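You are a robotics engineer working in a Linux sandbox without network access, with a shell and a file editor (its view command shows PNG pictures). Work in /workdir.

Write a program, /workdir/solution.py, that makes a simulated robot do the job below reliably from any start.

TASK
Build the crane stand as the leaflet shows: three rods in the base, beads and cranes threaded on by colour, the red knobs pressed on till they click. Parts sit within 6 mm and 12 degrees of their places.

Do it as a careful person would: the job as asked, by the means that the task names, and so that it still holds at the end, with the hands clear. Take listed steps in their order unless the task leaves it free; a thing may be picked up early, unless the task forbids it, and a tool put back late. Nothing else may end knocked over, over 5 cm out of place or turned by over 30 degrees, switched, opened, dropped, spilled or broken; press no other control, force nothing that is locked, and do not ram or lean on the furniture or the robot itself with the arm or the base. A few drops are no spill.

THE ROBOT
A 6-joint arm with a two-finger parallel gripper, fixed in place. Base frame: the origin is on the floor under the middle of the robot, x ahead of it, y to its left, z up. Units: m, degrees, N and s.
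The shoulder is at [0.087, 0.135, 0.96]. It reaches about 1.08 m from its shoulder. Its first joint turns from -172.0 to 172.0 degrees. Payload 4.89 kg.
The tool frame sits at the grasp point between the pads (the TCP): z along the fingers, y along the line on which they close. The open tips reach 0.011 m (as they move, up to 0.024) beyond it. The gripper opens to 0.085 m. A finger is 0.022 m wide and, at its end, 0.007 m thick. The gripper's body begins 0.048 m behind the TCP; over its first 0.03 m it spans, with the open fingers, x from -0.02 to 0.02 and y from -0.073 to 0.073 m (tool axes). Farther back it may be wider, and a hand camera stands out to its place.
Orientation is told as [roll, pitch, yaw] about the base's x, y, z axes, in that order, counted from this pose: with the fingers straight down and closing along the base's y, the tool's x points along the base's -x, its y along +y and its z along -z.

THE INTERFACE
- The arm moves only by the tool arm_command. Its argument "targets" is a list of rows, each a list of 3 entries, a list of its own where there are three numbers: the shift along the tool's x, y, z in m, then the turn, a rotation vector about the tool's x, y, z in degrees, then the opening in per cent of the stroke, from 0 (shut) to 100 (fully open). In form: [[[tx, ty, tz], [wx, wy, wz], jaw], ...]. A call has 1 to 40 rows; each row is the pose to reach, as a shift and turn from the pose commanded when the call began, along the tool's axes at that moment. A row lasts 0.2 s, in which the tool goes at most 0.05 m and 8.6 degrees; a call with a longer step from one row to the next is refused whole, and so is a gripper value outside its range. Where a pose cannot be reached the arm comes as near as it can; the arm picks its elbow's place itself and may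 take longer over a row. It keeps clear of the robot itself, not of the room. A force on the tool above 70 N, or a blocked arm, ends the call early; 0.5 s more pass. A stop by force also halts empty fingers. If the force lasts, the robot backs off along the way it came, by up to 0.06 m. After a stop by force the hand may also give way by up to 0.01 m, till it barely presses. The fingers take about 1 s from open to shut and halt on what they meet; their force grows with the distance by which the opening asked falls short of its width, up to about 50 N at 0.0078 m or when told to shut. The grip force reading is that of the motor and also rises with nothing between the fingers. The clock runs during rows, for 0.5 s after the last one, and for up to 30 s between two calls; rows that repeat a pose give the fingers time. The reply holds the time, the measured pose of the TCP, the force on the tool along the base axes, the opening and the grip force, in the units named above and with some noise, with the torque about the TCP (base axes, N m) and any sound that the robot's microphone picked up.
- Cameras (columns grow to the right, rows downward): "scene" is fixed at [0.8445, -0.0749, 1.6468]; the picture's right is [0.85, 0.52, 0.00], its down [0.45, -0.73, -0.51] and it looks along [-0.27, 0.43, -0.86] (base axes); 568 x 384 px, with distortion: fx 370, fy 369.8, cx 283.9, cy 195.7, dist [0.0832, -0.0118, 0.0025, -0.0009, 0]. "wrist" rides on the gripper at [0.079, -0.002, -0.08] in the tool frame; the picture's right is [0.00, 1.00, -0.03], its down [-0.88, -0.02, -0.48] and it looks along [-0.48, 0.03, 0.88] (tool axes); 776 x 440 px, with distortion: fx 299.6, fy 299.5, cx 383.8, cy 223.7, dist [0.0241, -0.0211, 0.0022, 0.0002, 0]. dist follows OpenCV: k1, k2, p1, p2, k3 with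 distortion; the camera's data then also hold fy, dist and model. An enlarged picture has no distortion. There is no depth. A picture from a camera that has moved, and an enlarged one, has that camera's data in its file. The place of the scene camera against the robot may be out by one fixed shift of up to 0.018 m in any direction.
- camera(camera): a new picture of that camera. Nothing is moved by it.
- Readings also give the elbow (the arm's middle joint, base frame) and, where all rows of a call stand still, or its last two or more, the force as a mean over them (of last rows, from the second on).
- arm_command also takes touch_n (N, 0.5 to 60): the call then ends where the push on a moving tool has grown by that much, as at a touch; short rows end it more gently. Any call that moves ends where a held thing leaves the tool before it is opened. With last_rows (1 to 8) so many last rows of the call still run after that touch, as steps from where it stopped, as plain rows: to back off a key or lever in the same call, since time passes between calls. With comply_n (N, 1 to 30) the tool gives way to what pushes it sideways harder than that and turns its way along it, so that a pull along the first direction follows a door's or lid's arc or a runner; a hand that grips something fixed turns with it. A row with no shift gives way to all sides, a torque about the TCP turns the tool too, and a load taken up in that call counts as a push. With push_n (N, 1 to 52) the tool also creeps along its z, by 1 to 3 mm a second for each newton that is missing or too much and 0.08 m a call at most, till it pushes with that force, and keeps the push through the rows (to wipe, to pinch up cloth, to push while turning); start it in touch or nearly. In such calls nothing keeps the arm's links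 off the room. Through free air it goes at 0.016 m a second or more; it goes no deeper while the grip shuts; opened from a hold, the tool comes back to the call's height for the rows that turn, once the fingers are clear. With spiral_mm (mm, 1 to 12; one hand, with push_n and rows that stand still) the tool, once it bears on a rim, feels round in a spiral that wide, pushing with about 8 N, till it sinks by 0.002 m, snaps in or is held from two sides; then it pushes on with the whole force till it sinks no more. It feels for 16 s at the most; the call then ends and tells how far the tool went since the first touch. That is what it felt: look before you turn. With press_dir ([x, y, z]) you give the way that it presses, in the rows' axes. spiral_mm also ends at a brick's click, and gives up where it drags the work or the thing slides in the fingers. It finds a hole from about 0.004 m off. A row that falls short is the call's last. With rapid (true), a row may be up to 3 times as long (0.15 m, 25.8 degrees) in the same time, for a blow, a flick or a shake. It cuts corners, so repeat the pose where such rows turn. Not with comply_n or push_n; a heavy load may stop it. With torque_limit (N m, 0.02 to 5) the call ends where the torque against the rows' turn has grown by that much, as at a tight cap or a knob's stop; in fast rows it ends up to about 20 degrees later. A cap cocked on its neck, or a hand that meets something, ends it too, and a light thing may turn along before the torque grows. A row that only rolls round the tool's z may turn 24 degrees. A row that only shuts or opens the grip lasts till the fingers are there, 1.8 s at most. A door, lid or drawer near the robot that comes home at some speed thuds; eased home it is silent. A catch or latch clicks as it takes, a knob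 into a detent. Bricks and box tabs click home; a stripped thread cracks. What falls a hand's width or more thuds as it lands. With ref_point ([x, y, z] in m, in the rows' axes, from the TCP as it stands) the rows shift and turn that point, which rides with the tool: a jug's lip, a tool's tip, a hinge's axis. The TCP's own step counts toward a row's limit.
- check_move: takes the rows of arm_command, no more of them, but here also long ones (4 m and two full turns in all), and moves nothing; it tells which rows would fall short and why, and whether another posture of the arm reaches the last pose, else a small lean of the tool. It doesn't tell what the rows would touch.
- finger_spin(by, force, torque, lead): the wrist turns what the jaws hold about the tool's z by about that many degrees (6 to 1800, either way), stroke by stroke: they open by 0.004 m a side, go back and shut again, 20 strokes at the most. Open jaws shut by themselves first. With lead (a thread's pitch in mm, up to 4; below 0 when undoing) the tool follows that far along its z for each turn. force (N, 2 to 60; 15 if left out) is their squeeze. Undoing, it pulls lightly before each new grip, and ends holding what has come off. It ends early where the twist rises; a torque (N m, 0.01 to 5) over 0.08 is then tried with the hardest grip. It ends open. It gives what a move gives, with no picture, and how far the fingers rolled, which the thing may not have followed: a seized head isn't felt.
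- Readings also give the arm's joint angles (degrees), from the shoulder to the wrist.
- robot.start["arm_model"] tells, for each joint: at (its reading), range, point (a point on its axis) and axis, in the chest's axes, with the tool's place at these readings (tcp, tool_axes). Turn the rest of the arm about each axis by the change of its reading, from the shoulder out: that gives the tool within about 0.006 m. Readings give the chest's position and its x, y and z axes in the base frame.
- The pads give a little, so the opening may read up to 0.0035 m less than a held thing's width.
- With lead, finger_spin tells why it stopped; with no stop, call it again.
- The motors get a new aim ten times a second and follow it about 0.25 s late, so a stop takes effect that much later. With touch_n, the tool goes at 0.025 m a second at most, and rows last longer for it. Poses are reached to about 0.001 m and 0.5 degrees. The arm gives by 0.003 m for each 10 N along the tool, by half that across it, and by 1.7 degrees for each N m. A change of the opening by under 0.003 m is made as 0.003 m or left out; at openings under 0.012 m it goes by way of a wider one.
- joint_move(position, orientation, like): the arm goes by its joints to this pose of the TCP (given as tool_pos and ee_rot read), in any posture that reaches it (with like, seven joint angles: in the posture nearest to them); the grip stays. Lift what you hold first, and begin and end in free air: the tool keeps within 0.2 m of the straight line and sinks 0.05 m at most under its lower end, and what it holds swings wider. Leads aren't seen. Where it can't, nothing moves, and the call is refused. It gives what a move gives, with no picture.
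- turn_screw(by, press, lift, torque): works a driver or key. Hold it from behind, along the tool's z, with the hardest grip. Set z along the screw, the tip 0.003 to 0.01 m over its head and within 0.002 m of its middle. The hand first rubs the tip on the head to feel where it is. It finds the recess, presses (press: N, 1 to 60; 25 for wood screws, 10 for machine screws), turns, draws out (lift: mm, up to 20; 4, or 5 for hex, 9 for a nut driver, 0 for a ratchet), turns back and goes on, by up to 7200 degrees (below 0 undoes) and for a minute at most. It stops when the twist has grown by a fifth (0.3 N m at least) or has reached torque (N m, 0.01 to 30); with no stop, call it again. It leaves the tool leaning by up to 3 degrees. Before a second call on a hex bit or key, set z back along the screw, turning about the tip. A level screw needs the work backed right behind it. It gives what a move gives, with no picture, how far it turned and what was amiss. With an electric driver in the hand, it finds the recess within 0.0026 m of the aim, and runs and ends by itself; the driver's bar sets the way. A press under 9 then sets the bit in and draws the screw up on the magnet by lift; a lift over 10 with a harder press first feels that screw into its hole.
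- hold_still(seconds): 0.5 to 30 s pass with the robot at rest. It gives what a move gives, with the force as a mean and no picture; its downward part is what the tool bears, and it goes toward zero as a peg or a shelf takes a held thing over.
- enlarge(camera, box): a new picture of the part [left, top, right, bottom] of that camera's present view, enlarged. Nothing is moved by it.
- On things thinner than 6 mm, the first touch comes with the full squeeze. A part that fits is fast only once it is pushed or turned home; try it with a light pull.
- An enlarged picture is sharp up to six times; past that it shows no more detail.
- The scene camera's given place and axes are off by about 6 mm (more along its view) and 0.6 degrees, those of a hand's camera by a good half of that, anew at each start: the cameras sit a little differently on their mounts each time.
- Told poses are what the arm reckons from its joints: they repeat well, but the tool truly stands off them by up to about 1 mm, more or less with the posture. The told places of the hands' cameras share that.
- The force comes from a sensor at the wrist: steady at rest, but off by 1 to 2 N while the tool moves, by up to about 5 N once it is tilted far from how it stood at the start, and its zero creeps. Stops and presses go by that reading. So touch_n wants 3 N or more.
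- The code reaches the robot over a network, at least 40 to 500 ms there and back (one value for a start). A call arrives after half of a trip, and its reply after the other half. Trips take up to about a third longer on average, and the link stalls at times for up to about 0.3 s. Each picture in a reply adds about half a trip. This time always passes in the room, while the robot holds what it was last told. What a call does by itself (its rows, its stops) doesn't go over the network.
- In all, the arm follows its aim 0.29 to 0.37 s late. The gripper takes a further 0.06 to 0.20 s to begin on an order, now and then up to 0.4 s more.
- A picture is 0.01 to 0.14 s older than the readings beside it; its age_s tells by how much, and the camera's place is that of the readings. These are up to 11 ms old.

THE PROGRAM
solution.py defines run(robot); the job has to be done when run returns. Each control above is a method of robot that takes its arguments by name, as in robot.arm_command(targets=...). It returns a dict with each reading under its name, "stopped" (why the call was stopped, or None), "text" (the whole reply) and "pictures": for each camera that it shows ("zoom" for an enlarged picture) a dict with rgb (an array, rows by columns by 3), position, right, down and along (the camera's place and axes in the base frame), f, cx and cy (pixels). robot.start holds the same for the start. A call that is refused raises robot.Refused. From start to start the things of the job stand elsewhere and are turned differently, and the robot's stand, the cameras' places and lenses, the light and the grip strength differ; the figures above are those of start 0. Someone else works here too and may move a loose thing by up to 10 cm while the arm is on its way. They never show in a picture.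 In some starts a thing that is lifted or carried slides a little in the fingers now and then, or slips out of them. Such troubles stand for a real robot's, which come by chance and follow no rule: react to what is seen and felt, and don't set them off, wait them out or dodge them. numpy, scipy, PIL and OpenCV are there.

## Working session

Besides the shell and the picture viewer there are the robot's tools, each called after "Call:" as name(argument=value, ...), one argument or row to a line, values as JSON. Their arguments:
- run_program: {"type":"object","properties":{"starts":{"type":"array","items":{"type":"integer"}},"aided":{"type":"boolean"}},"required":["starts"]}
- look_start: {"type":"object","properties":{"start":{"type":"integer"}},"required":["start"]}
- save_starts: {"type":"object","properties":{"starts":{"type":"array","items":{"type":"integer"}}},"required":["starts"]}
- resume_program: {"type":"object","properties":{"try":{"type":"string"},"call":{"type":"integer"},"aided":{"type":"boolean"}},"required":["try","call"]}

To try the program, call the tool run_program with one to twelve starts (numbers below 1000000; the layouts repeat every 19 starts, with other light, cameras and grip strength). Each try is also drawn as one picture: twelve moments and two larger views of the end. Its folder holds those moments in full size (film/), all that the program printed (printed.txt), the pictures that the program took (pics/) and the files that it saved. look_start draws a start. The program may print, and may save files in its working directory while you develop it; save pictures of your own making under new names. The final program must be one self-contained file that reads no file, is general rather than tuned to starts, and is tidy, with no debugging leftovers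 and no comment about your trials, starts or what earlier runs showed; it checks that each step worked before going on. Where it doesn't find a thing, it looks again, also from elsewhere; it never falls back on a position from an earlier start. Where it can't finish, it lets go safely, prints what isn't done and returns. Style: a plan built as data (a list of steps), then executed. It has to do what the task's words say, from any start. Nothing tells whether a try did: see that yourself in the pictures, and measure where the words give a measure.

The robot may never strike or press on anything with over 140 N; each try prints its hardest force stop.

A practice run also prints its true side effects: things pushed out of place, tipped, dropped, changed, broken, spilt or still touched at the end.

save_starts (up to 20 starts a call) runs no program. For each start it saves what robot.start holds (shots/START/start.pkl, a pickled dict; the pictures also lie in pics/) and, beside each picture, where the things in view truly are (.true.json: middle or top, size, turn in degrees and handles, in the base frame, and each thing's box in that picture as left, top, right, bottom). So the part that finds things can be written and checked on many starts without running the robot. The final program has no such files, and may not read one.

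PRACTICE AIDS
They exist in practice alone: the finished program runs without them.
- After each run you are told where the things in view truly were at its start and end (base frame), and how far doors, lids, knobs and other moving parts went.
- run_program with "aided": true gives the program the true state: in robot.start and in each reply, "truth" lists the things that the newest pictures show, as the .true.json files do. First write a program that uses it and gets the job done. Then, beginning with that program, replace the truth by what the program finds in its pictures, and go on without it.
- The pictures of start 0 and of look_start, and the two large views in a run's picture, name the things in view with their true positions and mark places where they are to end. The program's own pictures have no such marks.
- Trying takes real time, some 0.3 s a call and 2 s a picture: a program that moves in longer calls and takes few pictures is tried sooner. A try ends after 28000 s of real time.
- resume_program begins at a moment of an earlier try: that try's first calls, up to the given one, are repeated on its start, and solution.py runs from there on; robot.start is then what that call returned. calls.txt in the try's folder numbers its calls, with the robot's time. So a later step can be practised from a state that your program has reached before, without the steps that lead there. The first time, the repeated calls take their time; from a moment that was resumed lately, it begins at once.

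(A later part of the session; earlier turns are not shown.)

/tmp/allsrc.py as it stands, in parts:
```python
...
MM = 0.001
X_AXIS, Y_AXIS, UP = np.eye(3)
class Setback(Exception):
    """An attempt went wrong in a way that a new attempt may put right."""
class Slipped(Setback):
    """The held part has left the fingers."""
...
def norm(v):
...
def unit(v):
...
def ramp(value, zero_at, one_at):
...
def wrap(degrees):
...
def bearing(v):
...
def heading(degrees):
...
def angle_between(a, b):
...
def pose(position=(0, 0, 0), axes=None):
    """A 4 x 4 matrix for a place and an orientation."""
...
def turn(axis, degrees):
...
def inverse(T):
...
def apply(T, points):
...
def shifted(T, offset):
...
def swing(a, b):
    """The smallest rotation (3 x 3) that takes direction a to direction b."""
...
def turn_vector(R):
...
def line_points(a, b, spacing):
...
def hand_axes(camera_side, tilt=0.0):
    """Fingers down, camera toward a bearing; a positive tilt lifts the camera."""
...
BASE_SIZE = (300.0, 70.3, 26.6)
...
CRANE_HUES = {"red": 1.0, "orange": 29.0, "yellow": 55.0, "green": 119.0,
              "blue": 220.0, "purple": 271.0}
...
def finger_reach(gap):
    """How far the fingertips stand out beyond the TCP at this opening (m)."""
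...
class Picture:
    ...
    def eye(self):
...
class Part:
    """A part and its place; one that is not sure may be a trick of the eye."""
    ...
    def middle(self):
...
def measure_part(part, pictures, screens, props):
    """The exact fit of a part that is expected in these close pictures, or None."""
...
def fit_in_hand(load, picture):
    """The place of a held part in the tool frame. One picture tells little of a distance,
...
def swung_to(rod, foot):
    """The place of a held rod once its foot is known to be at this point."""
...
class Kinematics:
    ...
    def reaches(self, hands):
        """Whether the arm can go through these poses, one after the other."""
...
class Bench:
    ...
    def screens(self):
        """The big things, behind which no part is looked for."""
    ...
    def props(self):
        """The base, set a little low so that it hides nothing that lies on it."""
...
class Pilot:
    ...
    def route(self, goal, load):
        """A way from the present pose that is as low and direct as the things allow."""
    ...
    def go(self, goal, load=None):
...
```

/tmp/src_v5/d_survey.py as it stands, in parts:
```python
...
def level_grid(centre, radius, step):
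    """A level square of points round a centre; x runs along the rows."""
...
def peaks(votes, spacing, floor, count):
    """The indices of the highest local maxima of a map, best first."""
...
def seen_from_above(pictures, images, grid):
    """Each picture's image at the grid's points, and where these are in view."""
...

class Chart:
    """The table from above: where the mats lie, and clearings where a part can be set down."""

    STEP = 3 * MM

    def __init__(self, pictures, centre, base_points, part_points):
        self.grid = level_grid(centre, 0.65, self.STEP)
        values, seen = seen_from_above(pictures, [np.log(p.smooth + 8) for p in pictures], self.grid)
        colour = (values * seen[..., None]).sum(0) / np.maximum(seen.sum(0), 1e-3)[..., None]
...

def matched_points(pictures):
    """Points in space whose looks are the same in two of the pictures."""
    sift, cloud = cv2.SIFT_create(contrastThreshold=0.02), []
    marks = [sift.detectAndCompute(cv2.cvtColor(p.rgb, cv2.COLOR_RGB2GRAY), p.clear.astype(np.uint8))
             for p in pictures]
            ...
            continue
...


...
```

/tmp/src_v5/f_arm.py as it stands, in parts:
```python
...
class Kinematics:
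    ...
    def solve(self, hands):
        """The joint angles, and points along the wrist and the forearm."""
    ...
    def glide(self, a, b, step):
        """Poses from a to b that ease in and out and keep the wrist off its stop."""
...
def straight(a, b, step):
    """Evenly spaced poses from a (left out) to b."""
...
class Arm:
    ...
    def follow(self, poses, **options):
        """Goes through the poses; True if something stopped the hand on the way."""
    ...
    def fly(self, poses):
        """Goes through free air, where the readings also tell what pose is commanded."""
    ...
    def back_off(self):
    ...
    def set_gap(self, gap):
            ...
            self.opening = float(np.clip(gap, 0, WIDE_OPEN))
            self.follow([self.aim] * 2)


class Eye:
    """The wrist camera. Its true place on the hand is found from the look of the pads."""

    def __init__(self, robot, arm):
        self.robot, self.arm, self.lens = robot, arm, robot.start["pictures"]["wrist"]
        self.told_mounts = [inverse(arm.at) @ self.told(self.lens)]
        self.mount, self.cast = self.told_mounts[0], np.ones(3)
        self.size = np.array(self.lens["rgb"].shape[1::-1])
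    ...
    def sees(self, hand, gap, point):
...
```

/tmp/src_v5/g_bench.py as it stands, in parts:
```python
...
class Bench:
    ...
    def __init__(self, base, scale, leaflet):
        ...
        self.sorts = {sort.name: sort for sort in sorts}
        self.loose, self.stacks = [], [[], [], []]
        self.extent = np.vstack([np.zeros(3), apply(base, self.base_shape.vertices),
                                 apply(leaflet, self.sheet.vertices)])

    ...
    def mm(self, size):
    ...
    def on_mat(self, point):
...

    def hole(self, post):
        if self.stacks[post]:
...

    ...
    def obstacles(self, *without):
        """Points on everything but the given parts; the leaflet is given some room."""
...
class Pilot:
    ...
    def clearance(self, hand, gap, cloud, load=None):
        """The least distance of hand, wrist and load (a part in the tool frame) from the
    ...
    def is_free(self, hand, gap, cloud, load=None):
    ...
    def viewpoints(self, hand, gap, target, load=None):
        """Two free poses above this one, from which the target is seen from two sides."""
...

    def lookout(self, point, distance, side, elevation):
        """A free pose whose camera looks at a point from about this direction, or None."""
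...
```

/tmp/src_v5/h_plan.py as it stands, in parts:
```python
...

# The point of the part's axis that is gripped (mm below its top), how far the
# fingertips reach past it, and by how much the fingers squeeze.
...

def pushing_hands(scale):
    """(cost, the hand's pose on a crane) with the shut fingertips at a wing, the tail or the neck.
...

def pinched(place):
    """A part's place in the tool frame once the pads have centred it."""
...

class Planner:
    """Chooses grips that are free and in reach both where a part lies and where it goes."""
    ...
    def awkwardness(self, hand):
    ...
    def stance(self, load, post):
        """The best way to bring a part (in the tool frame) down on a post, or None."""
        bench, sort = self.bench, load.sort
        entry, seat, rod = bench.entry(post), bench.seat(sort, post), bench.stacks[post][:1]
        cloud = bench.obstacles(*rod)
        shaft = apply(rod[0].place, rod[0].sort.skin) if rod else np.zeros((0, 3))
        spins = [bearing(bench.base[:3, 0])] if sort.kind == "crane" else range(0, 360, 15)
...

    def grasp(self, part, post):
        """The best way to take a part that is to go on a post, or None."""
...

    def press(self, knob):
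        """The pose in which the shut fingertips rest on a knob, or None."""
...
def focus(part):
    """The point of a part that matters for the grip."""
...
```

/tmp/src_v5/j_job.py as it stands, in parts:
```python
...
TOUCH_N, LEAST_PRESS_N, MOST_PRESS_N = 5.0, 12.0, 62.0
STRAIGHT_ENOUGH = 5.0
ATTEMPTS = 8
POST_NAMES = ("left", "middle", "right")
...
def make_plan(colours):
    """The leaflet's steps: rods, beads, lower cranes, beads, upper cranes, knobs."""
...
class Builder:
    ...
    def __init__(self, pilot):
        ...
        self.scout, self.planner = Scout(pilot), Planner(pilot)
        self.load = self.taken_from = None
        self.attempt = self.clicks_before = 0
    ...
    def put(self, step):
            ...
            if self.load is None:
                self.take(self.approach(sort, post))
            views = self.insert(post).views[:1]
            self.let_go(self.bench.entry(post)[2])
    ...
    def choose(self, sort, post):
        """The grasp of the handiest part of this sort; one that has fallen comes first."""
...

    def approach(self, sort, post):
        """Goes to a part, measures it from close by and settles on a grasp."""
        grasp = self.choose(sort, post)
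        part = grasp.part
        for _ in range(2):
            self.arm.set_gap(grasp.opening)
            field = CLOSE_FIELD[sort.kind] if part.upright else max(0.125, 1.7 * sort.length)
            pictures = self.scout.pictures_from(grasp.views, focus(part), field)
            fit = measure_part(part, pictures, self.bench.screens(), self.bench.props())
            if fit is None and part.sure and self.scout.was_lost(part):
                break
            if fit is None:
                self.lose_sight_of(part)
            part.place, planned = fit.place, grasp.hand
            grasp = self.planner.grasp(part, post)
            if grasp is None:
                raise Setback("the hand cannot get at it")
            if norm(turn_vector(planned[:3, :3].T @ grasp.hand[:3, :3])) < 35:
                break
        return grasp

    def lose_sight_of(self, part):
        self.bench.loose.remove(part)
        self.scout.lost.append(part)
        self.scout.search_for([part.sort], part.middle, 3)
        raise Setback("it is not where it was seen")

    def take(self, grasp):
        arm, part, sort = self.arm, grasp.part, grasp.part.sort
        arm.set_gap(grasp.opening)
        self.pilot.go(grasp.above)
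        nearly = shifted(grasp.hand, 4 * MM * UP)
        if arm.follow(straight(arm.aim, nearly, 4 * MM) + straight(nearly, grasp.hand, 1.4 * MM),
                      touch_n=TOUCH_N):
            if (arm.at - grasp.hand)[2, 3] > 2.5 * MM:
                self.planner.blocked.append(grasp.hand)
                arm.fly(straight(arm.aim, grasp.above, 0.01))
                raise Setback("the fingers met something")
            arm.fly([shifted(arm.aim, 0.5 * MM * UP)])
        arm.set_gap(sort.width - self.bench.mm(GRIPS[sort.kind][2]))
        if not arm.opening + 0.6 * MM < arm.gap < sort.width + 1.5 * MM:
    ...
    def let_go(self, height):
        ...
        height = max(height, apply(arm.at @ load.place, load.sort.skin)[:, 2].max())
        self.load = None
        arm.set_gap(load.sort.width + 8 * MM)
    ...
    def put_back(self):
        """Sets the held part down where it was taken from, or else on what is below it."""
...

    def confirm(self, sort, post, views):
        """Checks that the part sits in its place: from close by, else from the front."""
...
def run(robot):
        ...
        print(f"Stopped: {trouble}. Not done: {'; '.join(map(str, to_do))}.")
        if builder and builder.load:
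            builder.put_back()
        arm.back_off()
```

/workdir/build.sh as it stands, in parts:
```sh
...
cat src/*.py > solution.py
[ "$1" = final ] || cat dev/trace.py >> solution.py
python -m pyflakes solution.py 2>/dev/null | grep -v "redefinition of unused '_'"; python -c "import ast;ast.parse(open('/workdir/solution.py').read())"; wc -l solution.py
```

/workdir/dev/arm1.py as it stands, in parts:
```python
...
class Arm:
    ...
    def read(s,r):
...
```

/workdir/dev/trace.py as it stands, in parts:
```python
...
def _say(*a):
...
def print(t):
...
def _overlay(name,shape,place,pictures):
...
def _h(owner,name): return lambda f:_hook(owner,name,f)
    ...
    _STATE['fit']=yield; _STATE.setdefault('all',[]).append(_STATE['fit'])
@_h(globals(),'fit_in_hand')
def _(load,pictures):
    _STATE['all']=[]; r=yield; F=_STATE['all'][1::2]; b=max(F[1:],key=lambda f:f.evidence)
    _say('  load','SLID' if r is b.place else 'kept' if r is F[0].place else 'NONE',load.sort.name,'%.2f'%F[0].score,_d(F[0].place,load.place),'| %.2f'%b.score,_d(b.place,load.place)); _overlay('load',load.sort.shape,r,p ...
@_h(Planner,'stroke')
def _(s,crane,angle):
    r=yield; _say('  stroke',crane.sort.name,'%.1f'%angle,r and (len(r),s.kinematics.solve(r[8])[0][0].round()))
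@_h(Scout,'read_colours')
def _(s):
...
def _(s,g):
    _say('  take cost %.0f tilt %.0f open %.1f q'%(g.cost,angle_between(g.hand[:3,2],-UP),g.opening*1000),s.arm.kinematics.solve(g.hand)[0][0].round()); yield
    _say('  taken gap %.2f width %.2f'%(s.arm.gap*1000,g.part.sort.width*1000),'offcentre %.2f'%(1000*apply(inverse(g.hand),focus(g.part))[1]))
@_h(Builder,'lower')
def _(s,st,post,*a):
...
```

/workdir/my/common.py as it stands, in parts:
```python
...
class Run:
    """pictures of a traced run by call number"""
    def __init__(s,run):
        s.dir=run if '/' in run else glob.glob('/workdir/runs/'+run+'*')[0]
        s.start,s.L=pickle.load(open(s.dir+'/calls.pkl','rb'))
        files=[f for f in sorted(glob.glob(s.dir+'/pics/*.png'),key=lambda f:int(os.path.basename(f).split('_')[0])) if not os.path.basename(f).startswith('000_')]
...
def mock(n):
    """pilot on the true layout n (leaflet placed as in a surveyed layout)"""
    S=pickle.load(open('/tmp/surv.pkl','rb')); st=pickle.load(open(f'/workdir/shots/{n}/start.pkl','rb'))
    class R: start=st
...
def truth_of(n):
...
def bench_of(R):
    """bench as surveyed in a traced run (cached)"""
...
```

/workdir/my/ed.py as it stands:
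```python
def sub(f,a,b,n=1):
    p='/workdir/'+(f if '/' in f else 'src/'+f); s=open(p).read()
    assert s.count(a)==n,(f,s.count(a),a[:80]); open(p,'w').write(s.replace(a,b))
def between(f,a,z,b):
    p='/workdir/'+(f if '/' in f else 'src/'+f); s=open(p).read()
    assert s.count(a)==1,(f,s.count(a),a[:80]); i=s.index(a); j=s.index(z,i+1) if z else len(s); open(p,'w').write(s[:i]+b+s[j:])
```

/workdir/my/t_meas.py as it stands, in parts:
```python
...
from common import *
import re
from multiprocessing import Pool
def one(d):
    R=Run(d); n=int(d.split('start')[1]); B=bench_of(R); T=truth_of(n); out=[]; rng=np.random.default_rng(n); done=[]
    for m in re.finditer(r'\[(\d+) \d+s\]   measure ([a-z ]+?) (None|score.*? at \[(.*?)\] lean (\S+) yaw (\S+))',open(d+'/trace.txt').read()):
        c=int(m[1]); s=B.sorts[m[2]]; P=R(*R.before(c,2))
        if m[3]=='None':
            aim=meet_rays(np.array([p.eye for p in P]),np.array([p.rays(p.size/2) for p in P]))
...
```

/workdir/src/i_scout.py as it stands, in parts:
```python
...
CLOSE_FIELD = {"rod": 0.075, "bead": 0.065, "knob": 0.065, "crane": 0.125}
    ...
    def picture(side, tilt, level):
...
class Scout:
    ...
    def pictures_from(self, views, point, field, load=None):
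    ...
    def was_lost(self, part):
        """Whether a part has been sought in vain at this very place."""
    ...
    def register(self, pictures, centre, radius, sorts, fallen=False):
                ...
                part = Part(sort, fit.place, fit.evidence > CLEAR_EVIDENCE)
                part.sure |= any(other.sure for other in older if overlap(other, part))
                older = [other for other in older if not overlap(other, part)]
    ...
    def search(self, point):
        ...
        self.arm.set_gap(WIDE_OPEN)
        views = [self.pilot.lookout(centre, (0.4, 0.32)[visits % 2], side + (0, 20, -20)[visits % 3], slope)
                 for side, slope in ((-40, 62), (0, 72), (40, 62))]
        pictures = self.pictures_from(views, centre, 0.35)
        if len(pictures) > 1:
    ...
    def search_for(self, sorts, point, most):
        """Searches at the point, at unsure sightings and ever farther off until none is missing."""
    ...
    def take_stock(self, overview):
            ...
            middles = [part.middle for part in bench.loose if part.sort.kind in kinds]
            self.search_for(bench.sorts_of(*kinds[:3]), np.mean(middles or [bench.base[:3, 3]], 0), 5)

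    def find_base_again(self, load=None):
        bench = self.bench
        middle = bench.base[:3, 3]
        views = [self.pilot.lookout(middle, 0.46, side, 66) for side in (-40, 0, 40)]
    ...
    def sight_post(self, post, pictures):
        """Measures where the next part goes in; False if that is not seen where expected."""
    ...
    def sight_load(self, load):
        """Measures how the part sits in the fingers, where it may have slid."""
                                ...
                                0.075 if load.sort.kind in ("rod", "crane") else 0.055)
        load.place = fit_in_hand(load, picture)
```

View /workdir/my/m.png

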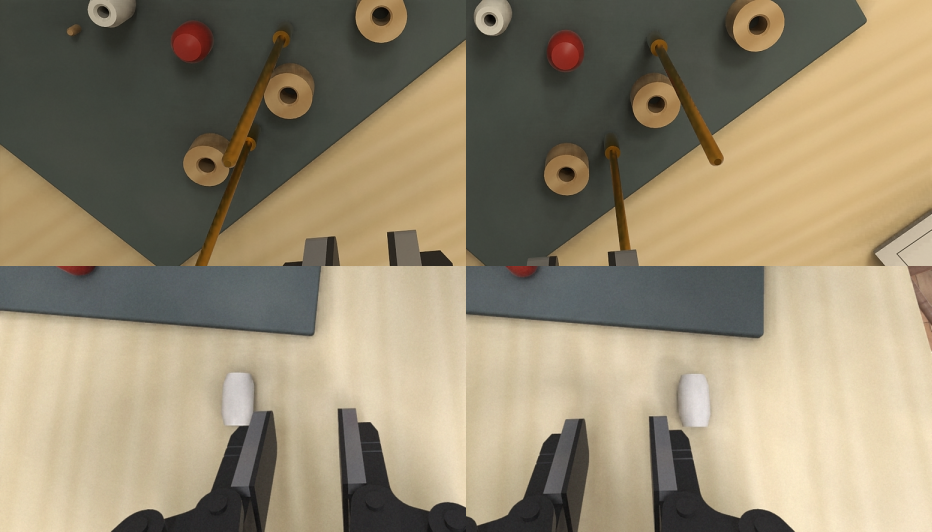

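```bash
cd /workdir/my && python - <<'E'
from ed import *
between('d_survey.py','class Chart:','def matched_points(','''def find_clearings(pictures, centre, things):
    """Spots on the table, among the things (points) but far from each, that look even."""
    step = 3 * MM
    grid = level_grid(centre, 0.65, step)
    values, seen = seen_from_above(pictures, [p.shade for p in pictures], grid)
    shade = (values * seen).sum(0) / np.maximum(seen.sum(0), 1e-3)
    uneven = np.sqrt(np.abs(cv2.blur(shade ** 2, (21, 21)) - cv2.blur(shade, (21, 21)) ** 2))
    cells = np.clip((things - grid[0, 0])[:, :2] / step, 0, len(grid) - 1).astype(np.int32)
    free = np.ones(shade.shape, np.uint8)
    free[cells[:, 1], cells[:, 0]] = 0
    among = cv2.fillConvexPoly(np.zeros_like(free), cv2.convexHull(cells), 1)
    room = np.minimum(cv2.distanceTransform(free, cv2.DIST_L2, 5) * step, 0.12)
    return [grid[at] for at in peaks(among * room - 0.3 * uneven, 0.04 / step, 0, 12)]


''')
sub('g_bench.py','''        self.loose, self.stacks = [], [[], [], []]
''','''        self.loose, self.stacks, self.clearings = [], [[], [], []], []
''')
sub('g_bench.py','''    def hole(self, post):''','''    def can_bear(self, part):
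        """Whether a sighting lies above the table and is not inside the base."""
        offset = np.abs(apply(inverse(self.base), part.middle))
        over_base = (offset < self.mm(np.array(BASE_SIZE) / 2 - 3))[:2].all()
        return part.middle[2] > (self.base[2, 3] if over_base else self.table) - 8 * MM

    def hole(self, post):''')
sub('g_bench.py','''    def lookout(self''','''    def lookouts(self, point, distance, swerve=0):
        """Views of a point from the left, from above and from the right."""
        return [self.lookout(point, distance, side + swerve, elevation)
                for side, elevation in ((-40, 62), (0, 82), (40, 62))]

    def lookout(self''')
sub('i_scout.py','''        views = [self.pilot.lookout(centre, (0.4, 0.32)[visits % 2], side + (0, 20, -20)[visits % 3], slope)
                 for side, slope in ((-40, 62), (0, 72), (40, 62))]
''','''        views = self.pilot.lookouts(centre, (0.4, 0.32)[visits % 2], (0, 25, -25)[visits % 3])
''')
sub('i_scout.py','''                part.sure |= any(''','''                if not bench.can_bear(part):
                    continue
                part.sure |= any(''')
sub('i_scout.py','''np.mean(middles or [bench.base[:3, 3]], 0), 5)
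''','''np.mean(middles or [bench.base[:3, 3]], 0), 5)
        things = np.vstack([apply(bench.base, bench.base_skin)]
                           + [apply(part.place, part.sort.skin) for part in bench.loose])
        bench.clearings = find_clearings(overview, bench.on_mat(bench.base[:3, 3]), things)
''')
between('h_plan.py',"# The point of the part's axis",'def pushing_hands(','''# The point of a standing part's axis that is gripped (mm below its top), how far the
# fingertips reach past it at the most, and by how much the fingers squeeze.
GRIPS = {"rod": (18, 14, 3.6), "bead": (9.4, 11, 2), "crane": (4.5, 5, 2), "knob": (6.5, 9, 4)}
HOVER = 14 * MM
DETOUR_COST = 120


@dataclass
class Grip:
    """The hand on a part. It also holds when it stops short by the slack; with a skew
    (degrees), the part turns as the fingers close, so that its place is lost."""
    cost: float
    place: np.ndarray
    hand: np.ndarray
    slack: float
    skew: float = 0.0

    def held(self, hand):
        """The part's place in the tool frame once the pads have centred it."""
        place = inverse(hand) @ self.place
        axis = place[:3, 2]
        return place if self.skew else pose(place[:3, 3] * (1, 0, 1),
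                                            swing(axis, axis * (1, 0, 1)) @ place[:3, :3])


@dataclass
class Grasp:
    """A grip with a free way in; `aside` is where the part must be set down for a better one."""
    cost: float
    part: Part
    grip: Grip
    opening: float
    entry: np.ndarray
    views: list
    aside: np.ndarray = None


@dataclass
class Stance:
    """How the hand holds a part over a post; `hand` has the part's lower end at the origin."""
    cost: float
    hand: np.ndarray
    drop: float
    views: list


def top_grips(part):
    """Grips that come from the part's upper end."""
    sort = part.sort
    below, deepest, _ = np.multiply(GRIPS[sort.kind], MM)
    height = sort.length - below
    for side, tilt in itertools.product(range(0, 360, 15), (0, -10, 10, -20, 20, -30, 30, -42, 42)):
        askew = abs(wrap(2 * side)) / 2 if sort.kind == "crane" else 0
        cos, sin, _ = heading(abs(tilt))
        bite = min(deepest - 2.5 * MM * ramp(askew, 15, 45), (height - (3 + 11 * sin) * MM) / cos)
        hand = pose(height * UP, hand_axes(side, tilt)) @ pose((bite - finger_reach(sort.width)) * UP)
        yield Grip(0.3 * abs(tilt) + 0.5 * askew, part.place, part.place @ hand, bite / 2)


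def low_grips(part):
    """Grips on a round part in any position, with the fingertips close to what it rests on.
    A lying rod is so thin that they go down until they touch."""
    sort, is_rod = part.sort, part.sort.kind == "rod"
    places = [part.place] + [part.place @ sort.end_over_end] * (sort.kind == "bead")
    shares = (0.7, 0.55, 0.85, 0.4, 0.25) if is_rod else (0.5,)
    for place, (rank, share), swerve, tilt, nudge in itertools.product(
            places, enumerate(shares), range(0, 360, 180 if is_rod else 15),
            (0, 20, -20, 32, -32, 45, -45, 56, 70), (0,) if is_rod else (0, 6, -6)):
        spot, side = apply(place, share * sort.length * UP), bearing(place[:3, 2]) + swerve
        axes, (cos, sin, _) = hand_axes(side, tilt), heading(abs(tilt))
        depth = min(spot[2] - part.lowest + (2.5 if is_rod else -1.5) * MM, 9 * MM)
        ahead = np.clip(depth / np.tan(np.radians(2 * abs(tilt) + 1)), -depth, 11 * MM * cos)
        tips = (spot + (np.sign(tilt) * (11 * MM * cos - ahead) + nudge * MM) * heading(side)
                + (11 * MM * sin - depth) * UP)
        skew = abs(angle_between(axes[:, 1], place[:3, 2]) - 90)
        yield Grip(4 * rank + 2 * abs(nudge) + 0.2 * min(skew, 90 - skew), place,
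                   pose(tips, axes) @ pose(-finger_reach(sort.width) * UP),
                   depth + 2 * MM - 0.3 * sort.width, skew * (skew > 10))


''')
between('h_plan.py','def pinched(','class Planner:','')
between('h_plan.py','    def grasp(self','    def press(self','''    def setdown(self, load, hand):
        """A pose that leans like this one and puts a held part on a clearing, or None.
        If the part is left lying, the hand must be able to come at it from its top end."""
        pilot, cloud, options = self.pilot, self.bench.obstacles(), []
        for (rank, spot), spin in itertools.product(enumerate(self.bench.clearings), range(0, 360, 30)):
            turned = turn(UP, spin) @ hand
            part = Part(load.sort, turned @ load.place)
            there = shifted(turned, self.bench.on_mat(spot) - np.r_[part.middle[:2], part.lowest])
            if self.kinematics.reaches(there):
                options.append((2 * rank + self.awkwardness(there), there))
        for _, there in sorted(options, key=lambda option: option[0]):
            part = Part(load.sort, there @ load.place)
            hands = [there, shifted(there, 0.06 * UP)]
            if not part.upright:
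                hands.append(pose(part.middle + 0.02 * UP, hand_axes(bearing(-part.place[:3, 2]), 45)))
            axis = apply(part.place, line_points(0 * UP, load.sort.length * UP, 0.02))
            if (all(pilot.is_free(hand, 0.03, cloud) for hand in hands)
                    and norm(axis[:, None] - cloud).min() > (0.06 if load.sort.kind == "crane" else 0.04)):
                return there
        return None

    def detour(self, grip, load):
        """(cost, pose) for setting a part down where it is easier to take, best of all upright."""
        upright, kind = inverse(load.place), load.sort.kind
        ways = [(0, upright)] * (kind != "rod")
        ways += [(30, upright @ turn(Y_AXIS, tip)) for tip in (90, -90)] * (kind != "crane")
        for cost, hand in [(60, grip.hand)] if grip.skew else ways:
            there = self.setdown(load, hand) if angle_between(hand[:3, 2], -UP) < 60 else None
            if there is not None:
                return DETOUR_COST + cost, there
        return np.inf, None

    def way_in(self, grip, sort, cloud):
        """(room, opening, the pose to come from): from above, or else along the fingers."""
        hand, own = grip.hand, apply(grip.place, sort.skin)

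        def room_at(offset):
            return min(self.pilot.clearance(shifted(hand, offset), opening, cloud),
                       3 * self.pilot.clearance(shifted(hand, offset), opening, own))

        lowest = min(apply(hand, (x, 0, finger_reach(sort.width)))[2] for x in (-0.011, 0.011))
        cloud = cloud[cloud[:, 2] > own[:, 2].min() + 2.5 * MM]
        span = np.dot(heading(grip.skew), (sort.width, sort.length, 0))
        for opening in span + np.array([10, 7, 5]) * MM:
            room = room_at(0)
            if room > 6 * MM:
                break
        best = 0.0, opening, hand
        for back in (min(own[:, 2].max() - lowest, 0.035) + HOVER) * UP, 0.01 * UP - 0.07 * hand[:3, 2]:
            if room > max(best[0] + 3 * MM * (best[0] > MM), MM) and self.kinematics.reaches(
                    [shifted(hand, back), hand]):
                way = [*line_points(0 * back, back, 0.01), back + 0.04 * UP, back + 0.08 * UP]
                best = max(best, (min(map(room_at, way)), opening, shifted(hand, back)), key=lambda b: b[0])
        return best

    def was_blocked(self, hand):
        return sum(norm(apply(hand, 0.02 * UP) - apply(other, 0.02 * UP)) < 0.014
                   and abs(hand[:3, 1] @ other[:3, 1]) > 0.8 for other in self.blocked)

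    def best_grasp(self, grips, part, post):
        sort, cloud, best = part.sort, self.bench.obstacles(part), None
        options = [(grip.cost + self.awkwardness(grip.hand) + 200 * self.was_blocked(grip.hand), grip)
                   for grip in grips if self.kinematics.reaches(grip.hand)]
        for cost, grip in sorted(options, key=lambda option: option[0] + 200 * (option[1].skew > 0)):
            limit = best.cost - 4 if best else np.inf
            if cost + DETOUR_COST * (grip.skew > 0) > limit:
                continue
            room, opening, entry = self.way_in(grip, sort, cloud)
            cost += 6 * max(7 - room / MM, 0)
            if room < MM or cost > limit:
                continue
            load = Part(sort, grip.held(grip.hand))
            stance = None if grip.skew else self.stance(load, post)
            if not stance and cost + DETOUR_COST > limit:
                continue
            extra, aside = (stance.cost, None) if stance else self.detour(grip, load)
            if cost + extra < limit:
                views = part.upright and self.pilot.viewpoints(entry, opening, focus(part))
                if views or not part.upright or cost + extra + 40 < limit:
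                    best = Grasp(cost + extra + 40 * (part.upright and not views), part, grip, opening, entry,
                                 views, aside)
        return best

    def grasp(self, part, post):
        """The best way to take a part that is to go on a post, or None."""
        is_crane = part.sort.kind == "crane"
        grasp = self.best_grasp(top_grips(part), part, post) if is_crane or part.upright else None
        return grasp if grasp or is_crane else self.best_grasp(low_grips(part), part, post)

''')
sub('h_plan.py','''        bench, sort = self.bench, load.sort
        entry, seat, rod''','''        bench, sort = self.bench, load.sort
        if angle_between(load.place[:3, 2], -UP) > 62:
            return None
        entry, seat, rod''')
E
cat ../dev/e7.py ../dev/e8.py t2.py
```

```text
def run(robot):
    A=Arm(robot); hub=A.kin.hub*[1,1,0]
    c=robot.start['pictures']['scene']
    X=c['position']+c['along']*(0.78-c['position'][2])/c['along'][2]-hub
    az=bearing(X)
    def cam_at(P,R): return pose(P-R@A.mount[:3,3],R)
    def mv(T,**k): A.move(T,say=False,**k)
    def look(X,a,el,d,k,name,off=12):
        mv(cam_at(X+d*(heading(a)*np.cos(np.radians(el))+UP*np.sin(np.radians(el))),hand_axes(a,el-62-off)))
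        A.shot(name,A.px(apply(inverse(A.at),X)),k)
    mv(pose([*A.at[:2,3],1.12],A.at[:3,:3]))
    for d in (-30,-15,0,15,30):
        mv(cam_at(hub+0.5*heading(az+d+3)+[0,0,1.22],hand_axes(az+d+183,2))); A.shot('over')
    mv(cam_at(hub+0.5*heading(az+3)+[0,0,1.15],hand_axes(az+183,-32))); A.shot('leaf'); A.shot('leafz',[388,140],2)
    mv(cam_at(hub+0.5*heading(az-25)+[0,0,1.2],hand_axes(az+155,0)))
    A.shot('pads_open',A.px([0.011,0,-0.005]),1.9)
    mv(A.aim,gap=0); A.shot('pads_shut',A.px([0.011,0,0.005]),4)
    mv(A.aim,gap=0.085)
    P=np.array([t['centre'] for t in robot.start['truth'] if 'bead' in t['name'] or 'rod' in t['name']])
    X=(P.max(0)+P.min(0))/2; X[2]=0.77
    b=bearing(X-hub)+180
    for d in (-40,0,40): look(X,b+d,62 if d else 72,0.4,1.7,'search')
    pickle.dump(dict(log=A.log,start=robot.start),open('log.pkl','wb'))

def _run(robot):
    arm=Arm(robot); eye=Eye(robot,arm)
    bench,overview=survey(arm,eye,robot.start["pictures"]["scene"])
    b=Builder(Pilot(arm,eye,bench)); b.scout.take_stock(overview)
    rng=np.random.default_rng(int(bench.base[0,3]*1e5))
    hub=arm.kinematics.hub; mid=bench.base[:3,3]
    for k,c in enumerate(CRANE_HUES):
        sort=bench.sorts[c+' crane']
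        bench.stacks[1]=[Part(bench.sorts['rod'],pose(apply(bench.base,-0.019*UP)))]
        try:
            b.take(b.approach(sort,1))
            spot=apply(bench.base,((k//2-1)*0.11,(-1)**k*[0.03,0.045,0.07][k//2],rng.uniform(0.10,0.16)))
            st=b.stance(1)
            b.pilot.go(shifted(st.hand,spot),b.load)
            d=heading(rng.uniform(0,360)); a=shifted(arm.aim,-0.05*d); arm.fly(straight(arm.aim,a,0.02))
            P=straight(arm.aim,shifted(arm.aim,0.09*d),0.015)
            rows=[[s[:3,3].tolist(),[0,0,0],float(100*(arm.opening if i<1 else 0.016)/0.085)] for i,s in enumerate(inverse(arm.aim)@P)]
            arm.note(robot.arm_command(targets=rows)); arm.aim=arm.at; arm.opening=0.016
        except Setback as e: print(str(e))
        b.load=None
    bench.stacks[1]=[]
    b.scout.search(mid)
    for p in bench.loose:
        if p.sort.kind=='crane': _say(p.sort.name,p.sure,p.place[:3,3]*1000,'up in crane',p.place[2,:3])
exec(open('common.py').read())
for name,bench,P,c in itertools.chain(fallen_sets('018_*'),fallen_sets()):
    sort=bench.sorts['rod']; F=Finder(sort,P,c,.22,bench.screens(),bench.props()); t=time.process_time()
    ax=np.linspace(0.02,0.98,40)[:,None]*sort.length*UP
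    print(name,' | '.join('%d %.2f %d f%.2f'%(angle_between(f.place[:3,2],UP),f.score,f.evidence,F.lit(apply(f.place,ax)).mean()) for f in F.find([],np.array([-7,2,11,20])*MM,True)),'%.0fs'%(time.process_time()-t))
```

```bash
cd /workdir/my && python - <<'E'
from ed import *
between('h_plan.py','''                views = part.upright and self.pilot''','''        return best

    def grasp(''','''                best = Grasp(cost + extra, part, grip, opening, entry, aside)
''')
sub('h_plan.py','''    entry: np.ndarray
    views: list
''','''    entry: np.ndarray
''')
sub('h_plan.py','''        if angle_between(load.place[:3, 2], -UP) > 62:
            return None
''','''        unseen = sort.kind == "rod" and not self.pilot.eye.sees(pose(), sort.width, load.place[:3, 3])
        if unseen or angle_between(load.place[:3, 2], -UP) > STEEPEST_TILT:
            return None
''')
sub('h_plan.py',"-UP) < 60 else None","-UP) < STEEPEST_TILT else None")
sub('h_plan.py',"DETOUR_COST = 120\n","STEEPEST_TILT, DETOUR_COST = 62, 120\n")
between('j_job.py','ATTEMPTS = 8','@dataclass','''ATTEMPTS = 10
POST_NAMES = ("left", "middle", "right")
# Where a part is tried, one look after the other (mm, along and across the pads).
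FEELERS = [(0, 0)] * 3 + [(2.5, 0), (-2.5, 0), (0, 2.5), (0, -2.5), (4.5, 0), (-4.5, 0)]


''')
sub('j_job.py',"self.load = self.taken_from = None","self.load = None")
sub('j_job.py','''                self.take(self.approach(sort, post))
''','''                grasp = self.approach(sort, post)
                self.take(grasp)
                if grasp.aside is not None:
                    self.set_down(grasp.aside)
                    raise Setback("it had to be set down for a better grip")
''')
between('j_job.py','    def approach(self','    def confirm(self','''    def approach(self, sort, post):
        """Goes to a part, measures it from close by and settles on a grasp."""
        grasp = self.choose(sort, post)
        bench, pilot, part = self.bench, self.pilot, grasp.part
        for _ in range(2):
            self.arm.set_gap(grasp.opening)
            views = part.upright and pilot.viewpoints(grasp.entry, grasp.opening, focus(part))
            if views:
                pictures = self.scout.pictures_from(views, focus(part), CLOSE_FIELD[sort.kind])
            else:
                size = max(0.125, 1.4 * sort.length)
                pictures = self.scout.pictures_from(pilot.lookouts(part.middle, size + 0.1), part.middle, size)
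            fit = measure_part(part, pictures, bench.screens(), bench.props()) if len(pictures) > 1 else None
            if fit is None and part.sure and self.scout.was_lost(part):
                break
            if fit is None:
                self.lose_sight_of(part)
            part.place, planned = fit.place, grasp.entry
            grasp = self.planner.grasp(part, post)
            if grasp is None:
                raise Setback("the hand cannot get at it")
            if not part.upright or norm(turn_vector(planned[:3, :3].T @ grasp.entry[:3, :3])) < 35:
                break
        return grasp

    def lose_sight_of(self, part):
        self.bench.loose.remove(part)
        self.scout.lost.append(part)
        self.scout.search_for([part.sort], part.middle, 3)
        raise Setback("it is not where it was seen")

    def take(self, grasp):
        arm, part, sort, grip = self.arm, grasp.part, grasp.part.sort, grasp.grip
        arm.set_gap(grasp.opening)
        self.pilot.go(grasp.entry)
        nearly = shifted(grip.hand, 4 * MM * unit((grasp.entry - grip.hand)[:3, 3]))
        if arm.follow(straight(arm.aim, nearly, 4 * MM) + straight(nearly, grip.hand, 1.4 * MM),
                      touch_n=TOUCH_N):
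            if norm((arm.at - grip.hand)[:3, 3]) > max(grip.slack, 2.5 * MM):
                self.planner.blocked.append(grip.hand)
                arm.fly(straight(arm.aim, grasp.entry, 0.01))
                raise Setback("the fingers met something")
            arm.fly([shifted(arm.aim, 0.5 * MM * UP)])
        squeeze = self.bench.mm(GRIPS[sort.kind][2])
        if not any(arm.close_on(size - squeeze) for size in [sort.length] * bool(grip.skew) + [sort.width]):
            arm.set_gap(grasp.opening)
            arm.fly(straight(arm.aim, grasp.entry, 0.01))
            self.lose_sight_of(part)
        self.bench.loose.remove(part)
        self.load = Part(sort, grip.held(arm.at))
        freed = shifted(arm.aim, (18 if part.upright else 4) * MM * UP)
        lifted = shifted(grasp.entry, 0.02 * UP)
        arm.fly(straight(arm.aim, freed, 5 * MM) + straight(freed, grasp.entry, 0.01)
                + straight(grasp.entry, lifted, 0.01))

    def stance(self, post):
        stance = self.planner.stance(self.load, post)
        if stance is None:
            self.set_down()
            raise Setback("it cannot be brought there in this grip")
        return stance

    def insert(self, post):
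        """Brings the held part down into its hole or onto its rod."""
        bench, scout, kind = self.bench, self.scout, self.load.sort.kind
        for feeler in FEELERS:
            target = bench.entry(post) - (0 if kind == "rod" else 0.012) * UP
            pictures = scout.pictures_from(self.stance(post).views, target,
                                           0.11 if kind == "knob" else 0.06, self.load)
            self.check_grip()
            if not scout.sight_post(post, pictures):
                scout.find_base_again(self.load)
                continue
            scout.sight_load(self.load)
            stance, self.clicks_before = self.stance(post), self.arm.clicks
            if self.lower(stance, post, feeler):
                return stance
        self.set_down()
        raise Setback("it would not go on")

    def check_grip(self):
        if not self.arm.holds():
            raise Slipped("it is no longer in the fingers")

    def lower(self, stance, post, feeler):
        """Whether the part went down as far as it should."""
        arm, bench, sort = self.arm, self.bench, self.load.sort
        entry, seat = bench.entry(post), bench.seat(sort, post)
        depth, hover = (entry - seat)[2] - stance.drop, HOVER * (2 if sort.kind == "rod" else 1)
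        last = depth + (1.5 if sort.kind in ("rod", "knob") else -0.5) * MM
        across = stance.hand[:3, 1]
        aside = np.dot(feeler, [np.cross(across, UP), across]) * MM

        def hand_at(sunk):
            return shifted(stance.hand, entry + aside + sunk * (unit(seat - entry) if sunk > 0 else -UP))

        self.pilot.go(hand_at(-hover), self.load)
        marks = [-hover, -4 * MM, 4 * MM, max(last - 4 * MM, 5 * MM), last]
        arm.follow([hand for a, b, step in zip(marks, marks[1:], (4, 1.5, 5, 1.5))
                    for hand in straight(hand_at(a), hand_at(b), step * MM)], touch_n=TOUCH_N)
        self.check_grip()
        sunk = entry[2] - (arm.at @ self.load.place)[2, 3]
        if sunk > min(depth - 3.5 * MM, 12 * MM):
            return True
        if sort.kind == "rod" and abs(sunk) > 1.5 * MM:
            self.scout.note_touch(self.load, sunk)
        arm.fly(straight(arm.aim, hand_at(min(sunk, 0) - hover), 6 * MM))
        return False

    def let_go(self, height):
        """Opens the fingers and lifts them to above the part and above a height."""
        arm, load = self.arm, self.load
        height = max(height, apply(arm.at @ load.place, load.sort.skin)[:, 2].max())
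        self.load = None
        arm.set_gap(max(load.sort.width, arm.gap) + 8 * MM)
        rise = height + HOVER + 6 * MM - apply(arm.aim, finger_reach(load.sort.width) * UP)[2]
        arm.fly(arm.kinematics.glide(arm.aim, shifted(arm.aim, rise * UP), 0.012))

    def set_down(self, hand=None):
        """Puts the held part on a clearing or, if there is none, on what lies below it."""
        arm, load = self.arm, self.load
        hand = self.planner.setdown(load, arm.aim) if hand is None else hand
        if hand is not None:
            self.pilot.go(shifted(hand, 0.025 * UP), load)
        fall = Part(load.sort, arm.aim @ load.place).lowest - self.bench.table + 4 * MM
        arm.follow(straight(arm.aim, shifted(arm.aim, -fall * UP), 2 * MM), touch_n=TOUCH_N)
        self.bench.loose.append(Part(load.sort, arm.at @ load.place))
        self.let_go(self.bench.table)

''')
sub('j_job.py','''        if builder and builder.load:
            builder.put_back()
        arm.back_off()''','''        with suppress(Setback, robot.Refused):
            if builder and builder.load:
                builder.set_down()
            arm.back_off()''')
sub('f_arm.py','''            self.follow([self.aim] * 2)
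''','''            self.follow([self.aim] * 2)

    def holds(self):
        return self.gap > self.opening + 0.5 * MM

    def close_on(self, gap):
        """Whether the fingers meet something a little before this gap."""
        self.set_gap(gap)
        return self.holds() and self.gap < gap + 7 * MM
''')
sub('i_scout.py','''        load.place = fit_in_hand(load, picture)
''','''        load.place = fit_in_hand(load, picture)

    def note_touch(self, rod, sunk):
        """The foot of a held rod met the base when it was thought to be sunk this far.
        That tells how far it is along the camera's line of sight."""
        foot = rod.place[:3, 3]
        ray = foot - self.eye.mount[:3, 3]
        rod.place = swung_to(rod, foot + ray * sunk / (self.arm.at[2, :3] @ ray))
''')
between('dev/trace.py',"@_h(globals(),'fit_in_hand')","@_h(Planner,'stroke')",'''@_h(globals(),'fit_in_hand')
def _(load,picture):
    _STATE['all']=[]; L=load.place; r=yield; ax=L[:3,2]; F=np.array([np.cross(Y_AXIS,ax),Y_AXIS,ax]); d=F@(r-L)[:3,3]*1000
    _say('  load','NONE' if r is L else 'SLID' if norm(d)>1.5 else 'kept',load.sort.name,'%.2f'%max(f.score for f in _STATE['all']),d,F@turn_vector(r[:3,:3]@L[:3,:3].T)); _overlay('load',load.sort.shape,picture.hand@r,[picture])
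@_h(Builder,'set_down')
def _(s,*a):
    yield; p=s.bench.loose[-1]; _say('  set down',p.sort.name,p.middle*1000,'lean %.0f'%angle_between(p.place[:3,2],UP),'height %.1f'%((p.lowest-s.bench.table)*1000))
''')
between('dev/trace.py',"    _say('  take cost","@_h(Builder,'lower')",'''    h=g.grip.hand; _say('  take cost %.0f tilt %.0f skew %.0f open %.1f'%(g.cost,angle_between(h[:3,2],-UP)*np.sign(h[2,0]+1e-9),g.grip.skew,g.opening*1000),'aside' if g.aside is not None else '','in',(g.entry-h)[:3,3].round(3)*1000,'q',s.arm.kinematics.solve(h)[0][0].round()); yield
    _say('  taken gap %.2f width %.2f'%(s.arm.gap*1000,g.part.sort.width*1000))
''')
E
cat > t_plan.py <<'E'
"""planner on the true layouts: standing parts, and parts fallen at random"""
from common import *
from multiprocessing import Pool
def setup(n):
    pilot,T=mock(n); B=pilot.bench
    for t in T:
        for s in B.sorts.values():
            if s.name in t['name'] and 'base' not in t['name'] and s.kind not in('ring','peg'):
                B.loose.append(Part(s,pose([*t['centre'][:2],t['foot_top_z'][0]])@turn(UP,t['yaw'])))
    class P:
        shade=np.zeros((9,9),np.float32); clear=np.ones((9,9),np.float32)
        project=lambda g:g[...,:2]*0+4; frames=lambda a:np.ones(a.shape[:-1])
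    things=np.vstack([apply(B.base,B.base_skin)]+[apply(p.place,p.sort.skin) for p in B.loose])
    B.clearings=find_clearings([P],B.on_mat(B.base[:3,3]),things)
    return pilot,B,Planner(pilot)
def tilt(h): return angle_between(h[:3,2],-UP)*np.sign(h[2,0]+1e-9)
def standing(n):
    pilot,B,pl=setup(n); out=[]; t0=time.process_time(); rng=np.random.default_rng(n)
    for st in make_plan(list(rng.permutation(list(CRANE_HUES)))):
        if st.action!='put': continue
        s=B.sorts[st.part]; parts=[p for p in B.loose if p.sort is s]
        G=[g for p in parts if (g:=pl.grasp(p,st.post))]
        if G:
            g=min(G,key=lambda g:g.cost); v=pilot.viewpoints(g.entry,g.opening,focus(g.part)); B.loose.remove(g.part)
            out.append('%s%d%s%s%s'%(s.kind[0],g.cost,'' if v else 'V','A'*(g.aside is not None),'S'*int(norm((g.entry-g.grip.hand)[:2,3])>1e-3)))
        else: out.append(s.kind[0]+('NONE' if parts else '-'))
        B.stacks[st.post].append(Part(s,pose(B.seat(s,st.post),B.base[:3,:3])))
    return f'{n}: '+' '.join(out)+' %.0fs'%(time.process_time()-t0)
def fallen(a):
    kind,n=a; pilot,B,pl=setup(n%19); rng=np.random.default_rng(n)
    steps=[s for s in make_plan(list(CRANE_HUES)) if s.action=='put']
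    k=rng.choice([i for i,s in enumerate(steps) if kind in s.part])
    for st in steps[:k+1]:
        s=B.sorts[st.part]; ps=[p for p in B.loose if p.sort is s]
        if ps: B.loose.remove(ps[0])
        if st is not steps[k]: B.stacks[st.post].append(Part(s,pose(B.seat(s,st.post),B.base[:3,:3])))
    src=ps[0].middle if ps else B.base[:3,3]; cloud=B.obstacles()
    while True:
        at=B.hole(st.post)+(src-B.hole(st.post))*rng.uniform()**2+rng.normal(0,.05,3)
        rest=s.rests[rng.integers(1,7) if kind=='crane' else 0][0]
        if kind=='knob' and rng.uniform()<.3: rest=s.end_over_end
        if kind in('knob','bead') and rng.uniform()<.15: rest=pose()
        p=Part(s,pose(at)@turn(UP,rng.uniform(0,360))@rest); sk=apply(p.place,s.skin)
        over=(abs(apply(inverse(B.base),sk))[:,:2]<B.mm(np.array(BASE_SIZE[:2]))/2).all(1)
        if over.any() and over.mean()<.7: continue
        p.place=shifted(p.place,((B.base[2,3] if over.any() else B.table)-p.lowest)*UP); sk=apply(p.place,s.skin)
        c=cloud[(cloud[:,2]>p.lowest+.002)&(norm(cloud-p.middle)<.12)]
        if apply(inverse(B.leaflet),sk)[:,2].min()>0 and (not len(c) or norm(sk[::3,None]-c).min()>.003): break
    t0=time.process_time(); g=pl.grasp(p,st.post); dt=time.process_time()-t0
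    res='NONE' if g is None else 'direct' if g.aside is None else 'skew' if g.grip.skew else 'upright' if Part(s,g.aside@g.grip.held(g.grip.hand)).upright else 'lying'
    if g:
        try:
            V=[v for v in pilot.lookouts(p.middle,max(.125,1.4*s.length)+.1) if v is not None]; res+='' if len(V)>1 else '-noview'
            pilot.arm.aim=V[-1] if V else pilot.arm.aim; pilot.arm.gap=g.opening; B.loose.append(p); pilot.route(g.entry,None); B.loose.remove(p)
            load=Part(s,g.grip.held(g.grip.hand)); pilot.arm.aim=shifted(g.entry,.02*UP); pilot.arm.gap=s.width
            pilot.route(pl.stance(load,st.post).views[0] if g.aside is None else shifted(g.aside,.025*UP),load)
            if g.aside is not None and not g.grip.skew:
                g2=pl.grasp(Part(s,g.aside@load.place),st.post); res+='' if g2 and g2.aside is None else '-again' if g2 else '-stuck'
        except Setback: res+='-noroute'
    return res,dt,'%d step%d at %s lean %d yaw %d r %.2f'%(n,k,(apply(inverse(B.base),p.middle)*1000).round(),angle_between(p.place[:3,2],UP),wrap(bearing(p.place[:3,2])-bearing(B.base[:3,0])),norm((p.middle-pilot.kinematics.hub)[:2]))
if __name__=='__main__':
  cv2.setNumThreads(1)
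  with Pool(2) as P:
    if len(sys.argv)<2:
        for o in P.imap(standing,range(19)): print(o,flush=True)
    else:
      from collections import Counter
      for kind in sys.argv[1].split(','):
        R=P.map(fallen,[(kind,n) for n in range(int(sys.argv[2]))],1)
        print(kind,dict(Counter(r[0] for r in R)),'time',np.percentile([r[1] for r in R],[50,90,100]))
        for r in R:
            if r[0]=='NONE' or '-' in r[0]: print('  ',r[0],r[2])
E
export OMP_NUM_THREADS=1 OPENBLAS_NUM_THREADS=1; python t_plan.py
```

```text
0: r0 r0 r9 b0 b0 b0 c36 c36 c35 b0 b0 b0 c2 c3 c2 k- k- k- 10s
1: r0 r0 r0 b0 b0 b0 c36 c36 c35 b0 b0 b0 c2 c2 c4 k- k- k- 9s
2: r0 r0 r9 b0 b0 b0 c45 c39 c39 b0 b1 b0 c6 c5 c5 k- k- k- 9s
3: r0 r0 r18 b0 b0 b0 c39 c39 c39 b0 b0 b0 c6 c7 c5 k- k- k- 9s
4: r10 r9 r9 b1 b0 b0 c44 c41 c37 b2 b1 b0 c3 c0 c0 k- k- k- 9s
5: r0 r0 r0 b0 b0 b0 c37 c37 c36 b0 b0 b66S c4 c3 c3 k- k- k- 12s
6: r18 r18 r18S b0 b0 b0 c38 c42 c67 b0 b0 b9 c1 c1 c1 k- k- k- 9s
7: r0 r0 r0 b0 b0 b0 c40 c39 c37 b0 b1 b0 c6 c8 c6 k- k- k- 10s
8: r0 r0 r9 b0 b0 b0 c33 c34 c32 b0 b0 b0 c2 c2 c2 k- k- k- 7s
9: r0 r9 r18 b0 b0 b0 c38 c37 c37 b0 b0 b0 c1 c0 c2 k- k- k- 9s
10: r9 r9 r18 b0 b0 b0 c34 c34 c35 b0 b0 b0 c3 c3 c26 k- k- k- 8s
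11: r9 r9 r9S b0 b0 b0 cNONE c35 cNONE b0 b0 b9 cNONE c1 cNONE k- k- k- 7s
12: r0 r0 r9 b0 b0 b0 c40 c40 c40 b0 b0 b0 c3 c3 c14 k- k- k- 10s
13: r0 r0 r0 b0 b0 b0 cNONE c65 c70 b0 b0 b0 cNONE c4 cNONE k- k- k- 10s
14: r0 r9 r18 b0 b0 b0 c41 c60 c41 b0 b0 b9 c7 c7 c39 k- k- k- 7s
15: r0 r0 rNONE b0 b0 b1 c43 c42 c42 b1 b44 bNONE c9 c9 c8 k- k- k- 36s
16: r9 r9 r18 b0 b0 b0 c164A c38 c40 b0 b0 b0 c2 c6 c6 k- k- k- 7s
17: r0 r0 r0 b0 b0 b0 c39 c48 c38 b0 b0 b0 c2 c7 c2 k- k- k- 9s
18: r9 r18 r18 b0 b0 b0 c52 c34 c34 b0 b1 b0 c3 c3 c4 k- k- k- 7s
```

```bash
cd /workdir/my && export OMP_NUM_THREADS=1 OPENBLAS_NUM_THREADS=1; python - <<'E'
from common import *
S=pickle.load(open('/tmp/surv.pkl','rb')); print(sorted(S)); print({t['name'] for t in truth_of(0)})
for d in sorted(glob.glob('/workdir/runs/01[0-9]_*')):
    n=int(d.split('start')[1])
    if n<19 and n not in S and os.path.exists(d+'/calls.pkl'):
        try: B=bench_of(Run(d)); S[n]=(B.base,0,0,B.leaflet)
        except Exception as e: print(d,repr(e)[:50])
print(sorted(S)); pickle.dump(S,open('/tmp/surv.pkl','wb'))
E
```

```text
[0, 2, 4, 6, 7, 9, 12, 16]
{'small red crane', 'slate crane base', 'small orange crane', 'small purple crane', 'small yellow crane', 'small blue crane', 'white paper bead', 'brass rod', 'small green crane'}
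[0, 1, 2, 3, 4, 5, 6, 7, 8, 9, 10, 11, 12, 15, 16, 17, 18]
```

```bash
cd /workdir/my && export OMP_NUM_THREADS=1 OPENBLAS_NUM_THREADS=1; python - <<'E'
from ed import *
sub('my/t_plan.py',"    class P:\n","""    import re
    for d in glob.glob(f'/workdir/runs/01[14]_start{n}')[:1]:
        f=d+'/trace.txt' if os.path.exists(d+'/trace.txt') else d+'/printed.txt'
        for m in list(re.finditer(r'measure knob score .*? at \\[(.*?)\\]',open(f).read()))[:3]:
            B.loose.append(Part(B.sorts['knob'],pose(np.array(m[1].split(),float)*MM)))
    class P:
""")
E
python t_plan.py
```

```text
0: r0 r0 r9 b0 b0 b0 c36 c36 c35 b0 b0 b0 c2 c3 c2 k- k- k- 9s
1: r0 r0 r0 b0 b0 b0 c36 c36 c35 b0 b0 b0 c2 c2 c4 k0 k0 k0 10s
2: r0 r0 r9 b0 b0 b0 c45 c39 c39 b0 b1 b0 c6 c5 c5 k- k- k- 8s
3: r0 r0 r18 b0 b0 b0 c39 c39 c39 b0 b0 b0 c6 c7 c5 k- k- k- 8s
4: r10 r9 r9 b1 b0 b0 c44 c41 c37 b2 b1 b0 c3 c0 c0 k- k- k- 9s
5: r0 r0 r0 b0 b0 b0 c37 c37 c36 b0 b0 b0 c4 c3 c3 k0 k0 k0 10s
6: r18 r18 r18S b0 b0 b0 c38 c42 c67 b0 b0 b9 c1 c1 c1 k- k- k- 8s
7: r0 r0 r0 b0 b0 b0 c40 c39 c37 b0 b1 b0 c6 c8 c6 k- k- k- 10s
8: r0 r0 r9 b0 b0 b0 c33 c34 c32 b0 b0 b1 c2 c2 c2 k0 k0 k0 8s
9: r0 r9 r18 b0 b0 b0 c38 c37 c37 b0 b0 b0 c1 c0 c2 k- k- k- 9s
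10: r9 r9 r18 b0 b0 b0 c34 c34 c35 b0 b0 b0 c3 c3 c26 k0 k0 k0 9s
11: r9 r9 r9S b0 b0 b0 c35 c35 c35 b0 b0 b9 c79 c1 c1 k0 k0 k0 8s
12: r0 r0 r9 b0 b0 b0 c40 c40 c40 b0 b0 b0 c3 c3 c14 k- k- k- 10s
13: r0 r0 r0 b0 b0 b0 cNONE c65 c70 b0 b0 b0 cNONE c4 cNONE k- k- k- 11s
14: r0 r9 r18 b0 b0 b0 c41 c60 c41 b0 b0 b9 c7 c7 c39 k- k- k- 8s
15: r0 r0 r9 b0 b0 b0 c43 c42 c42 b0 b0 b0 c9 c9 c8 k0 k0 k9 10s
16: r9 r9 r18 b0 b0 b0 c164A c38 c40 b0 b0 b0 c2 c6 c6 k- k- k- 7s
17: r0 r0 r0 b0 b0 b0 c39 c39 c38 b0 b0 b0 c2 c1 c2 k0 k0 k0 11s
18: r9 r18 r18 b0 b0 b0 c52 c34 c34 b0 b1 b0 c3 c3 c4 k- k- k- 8s
```

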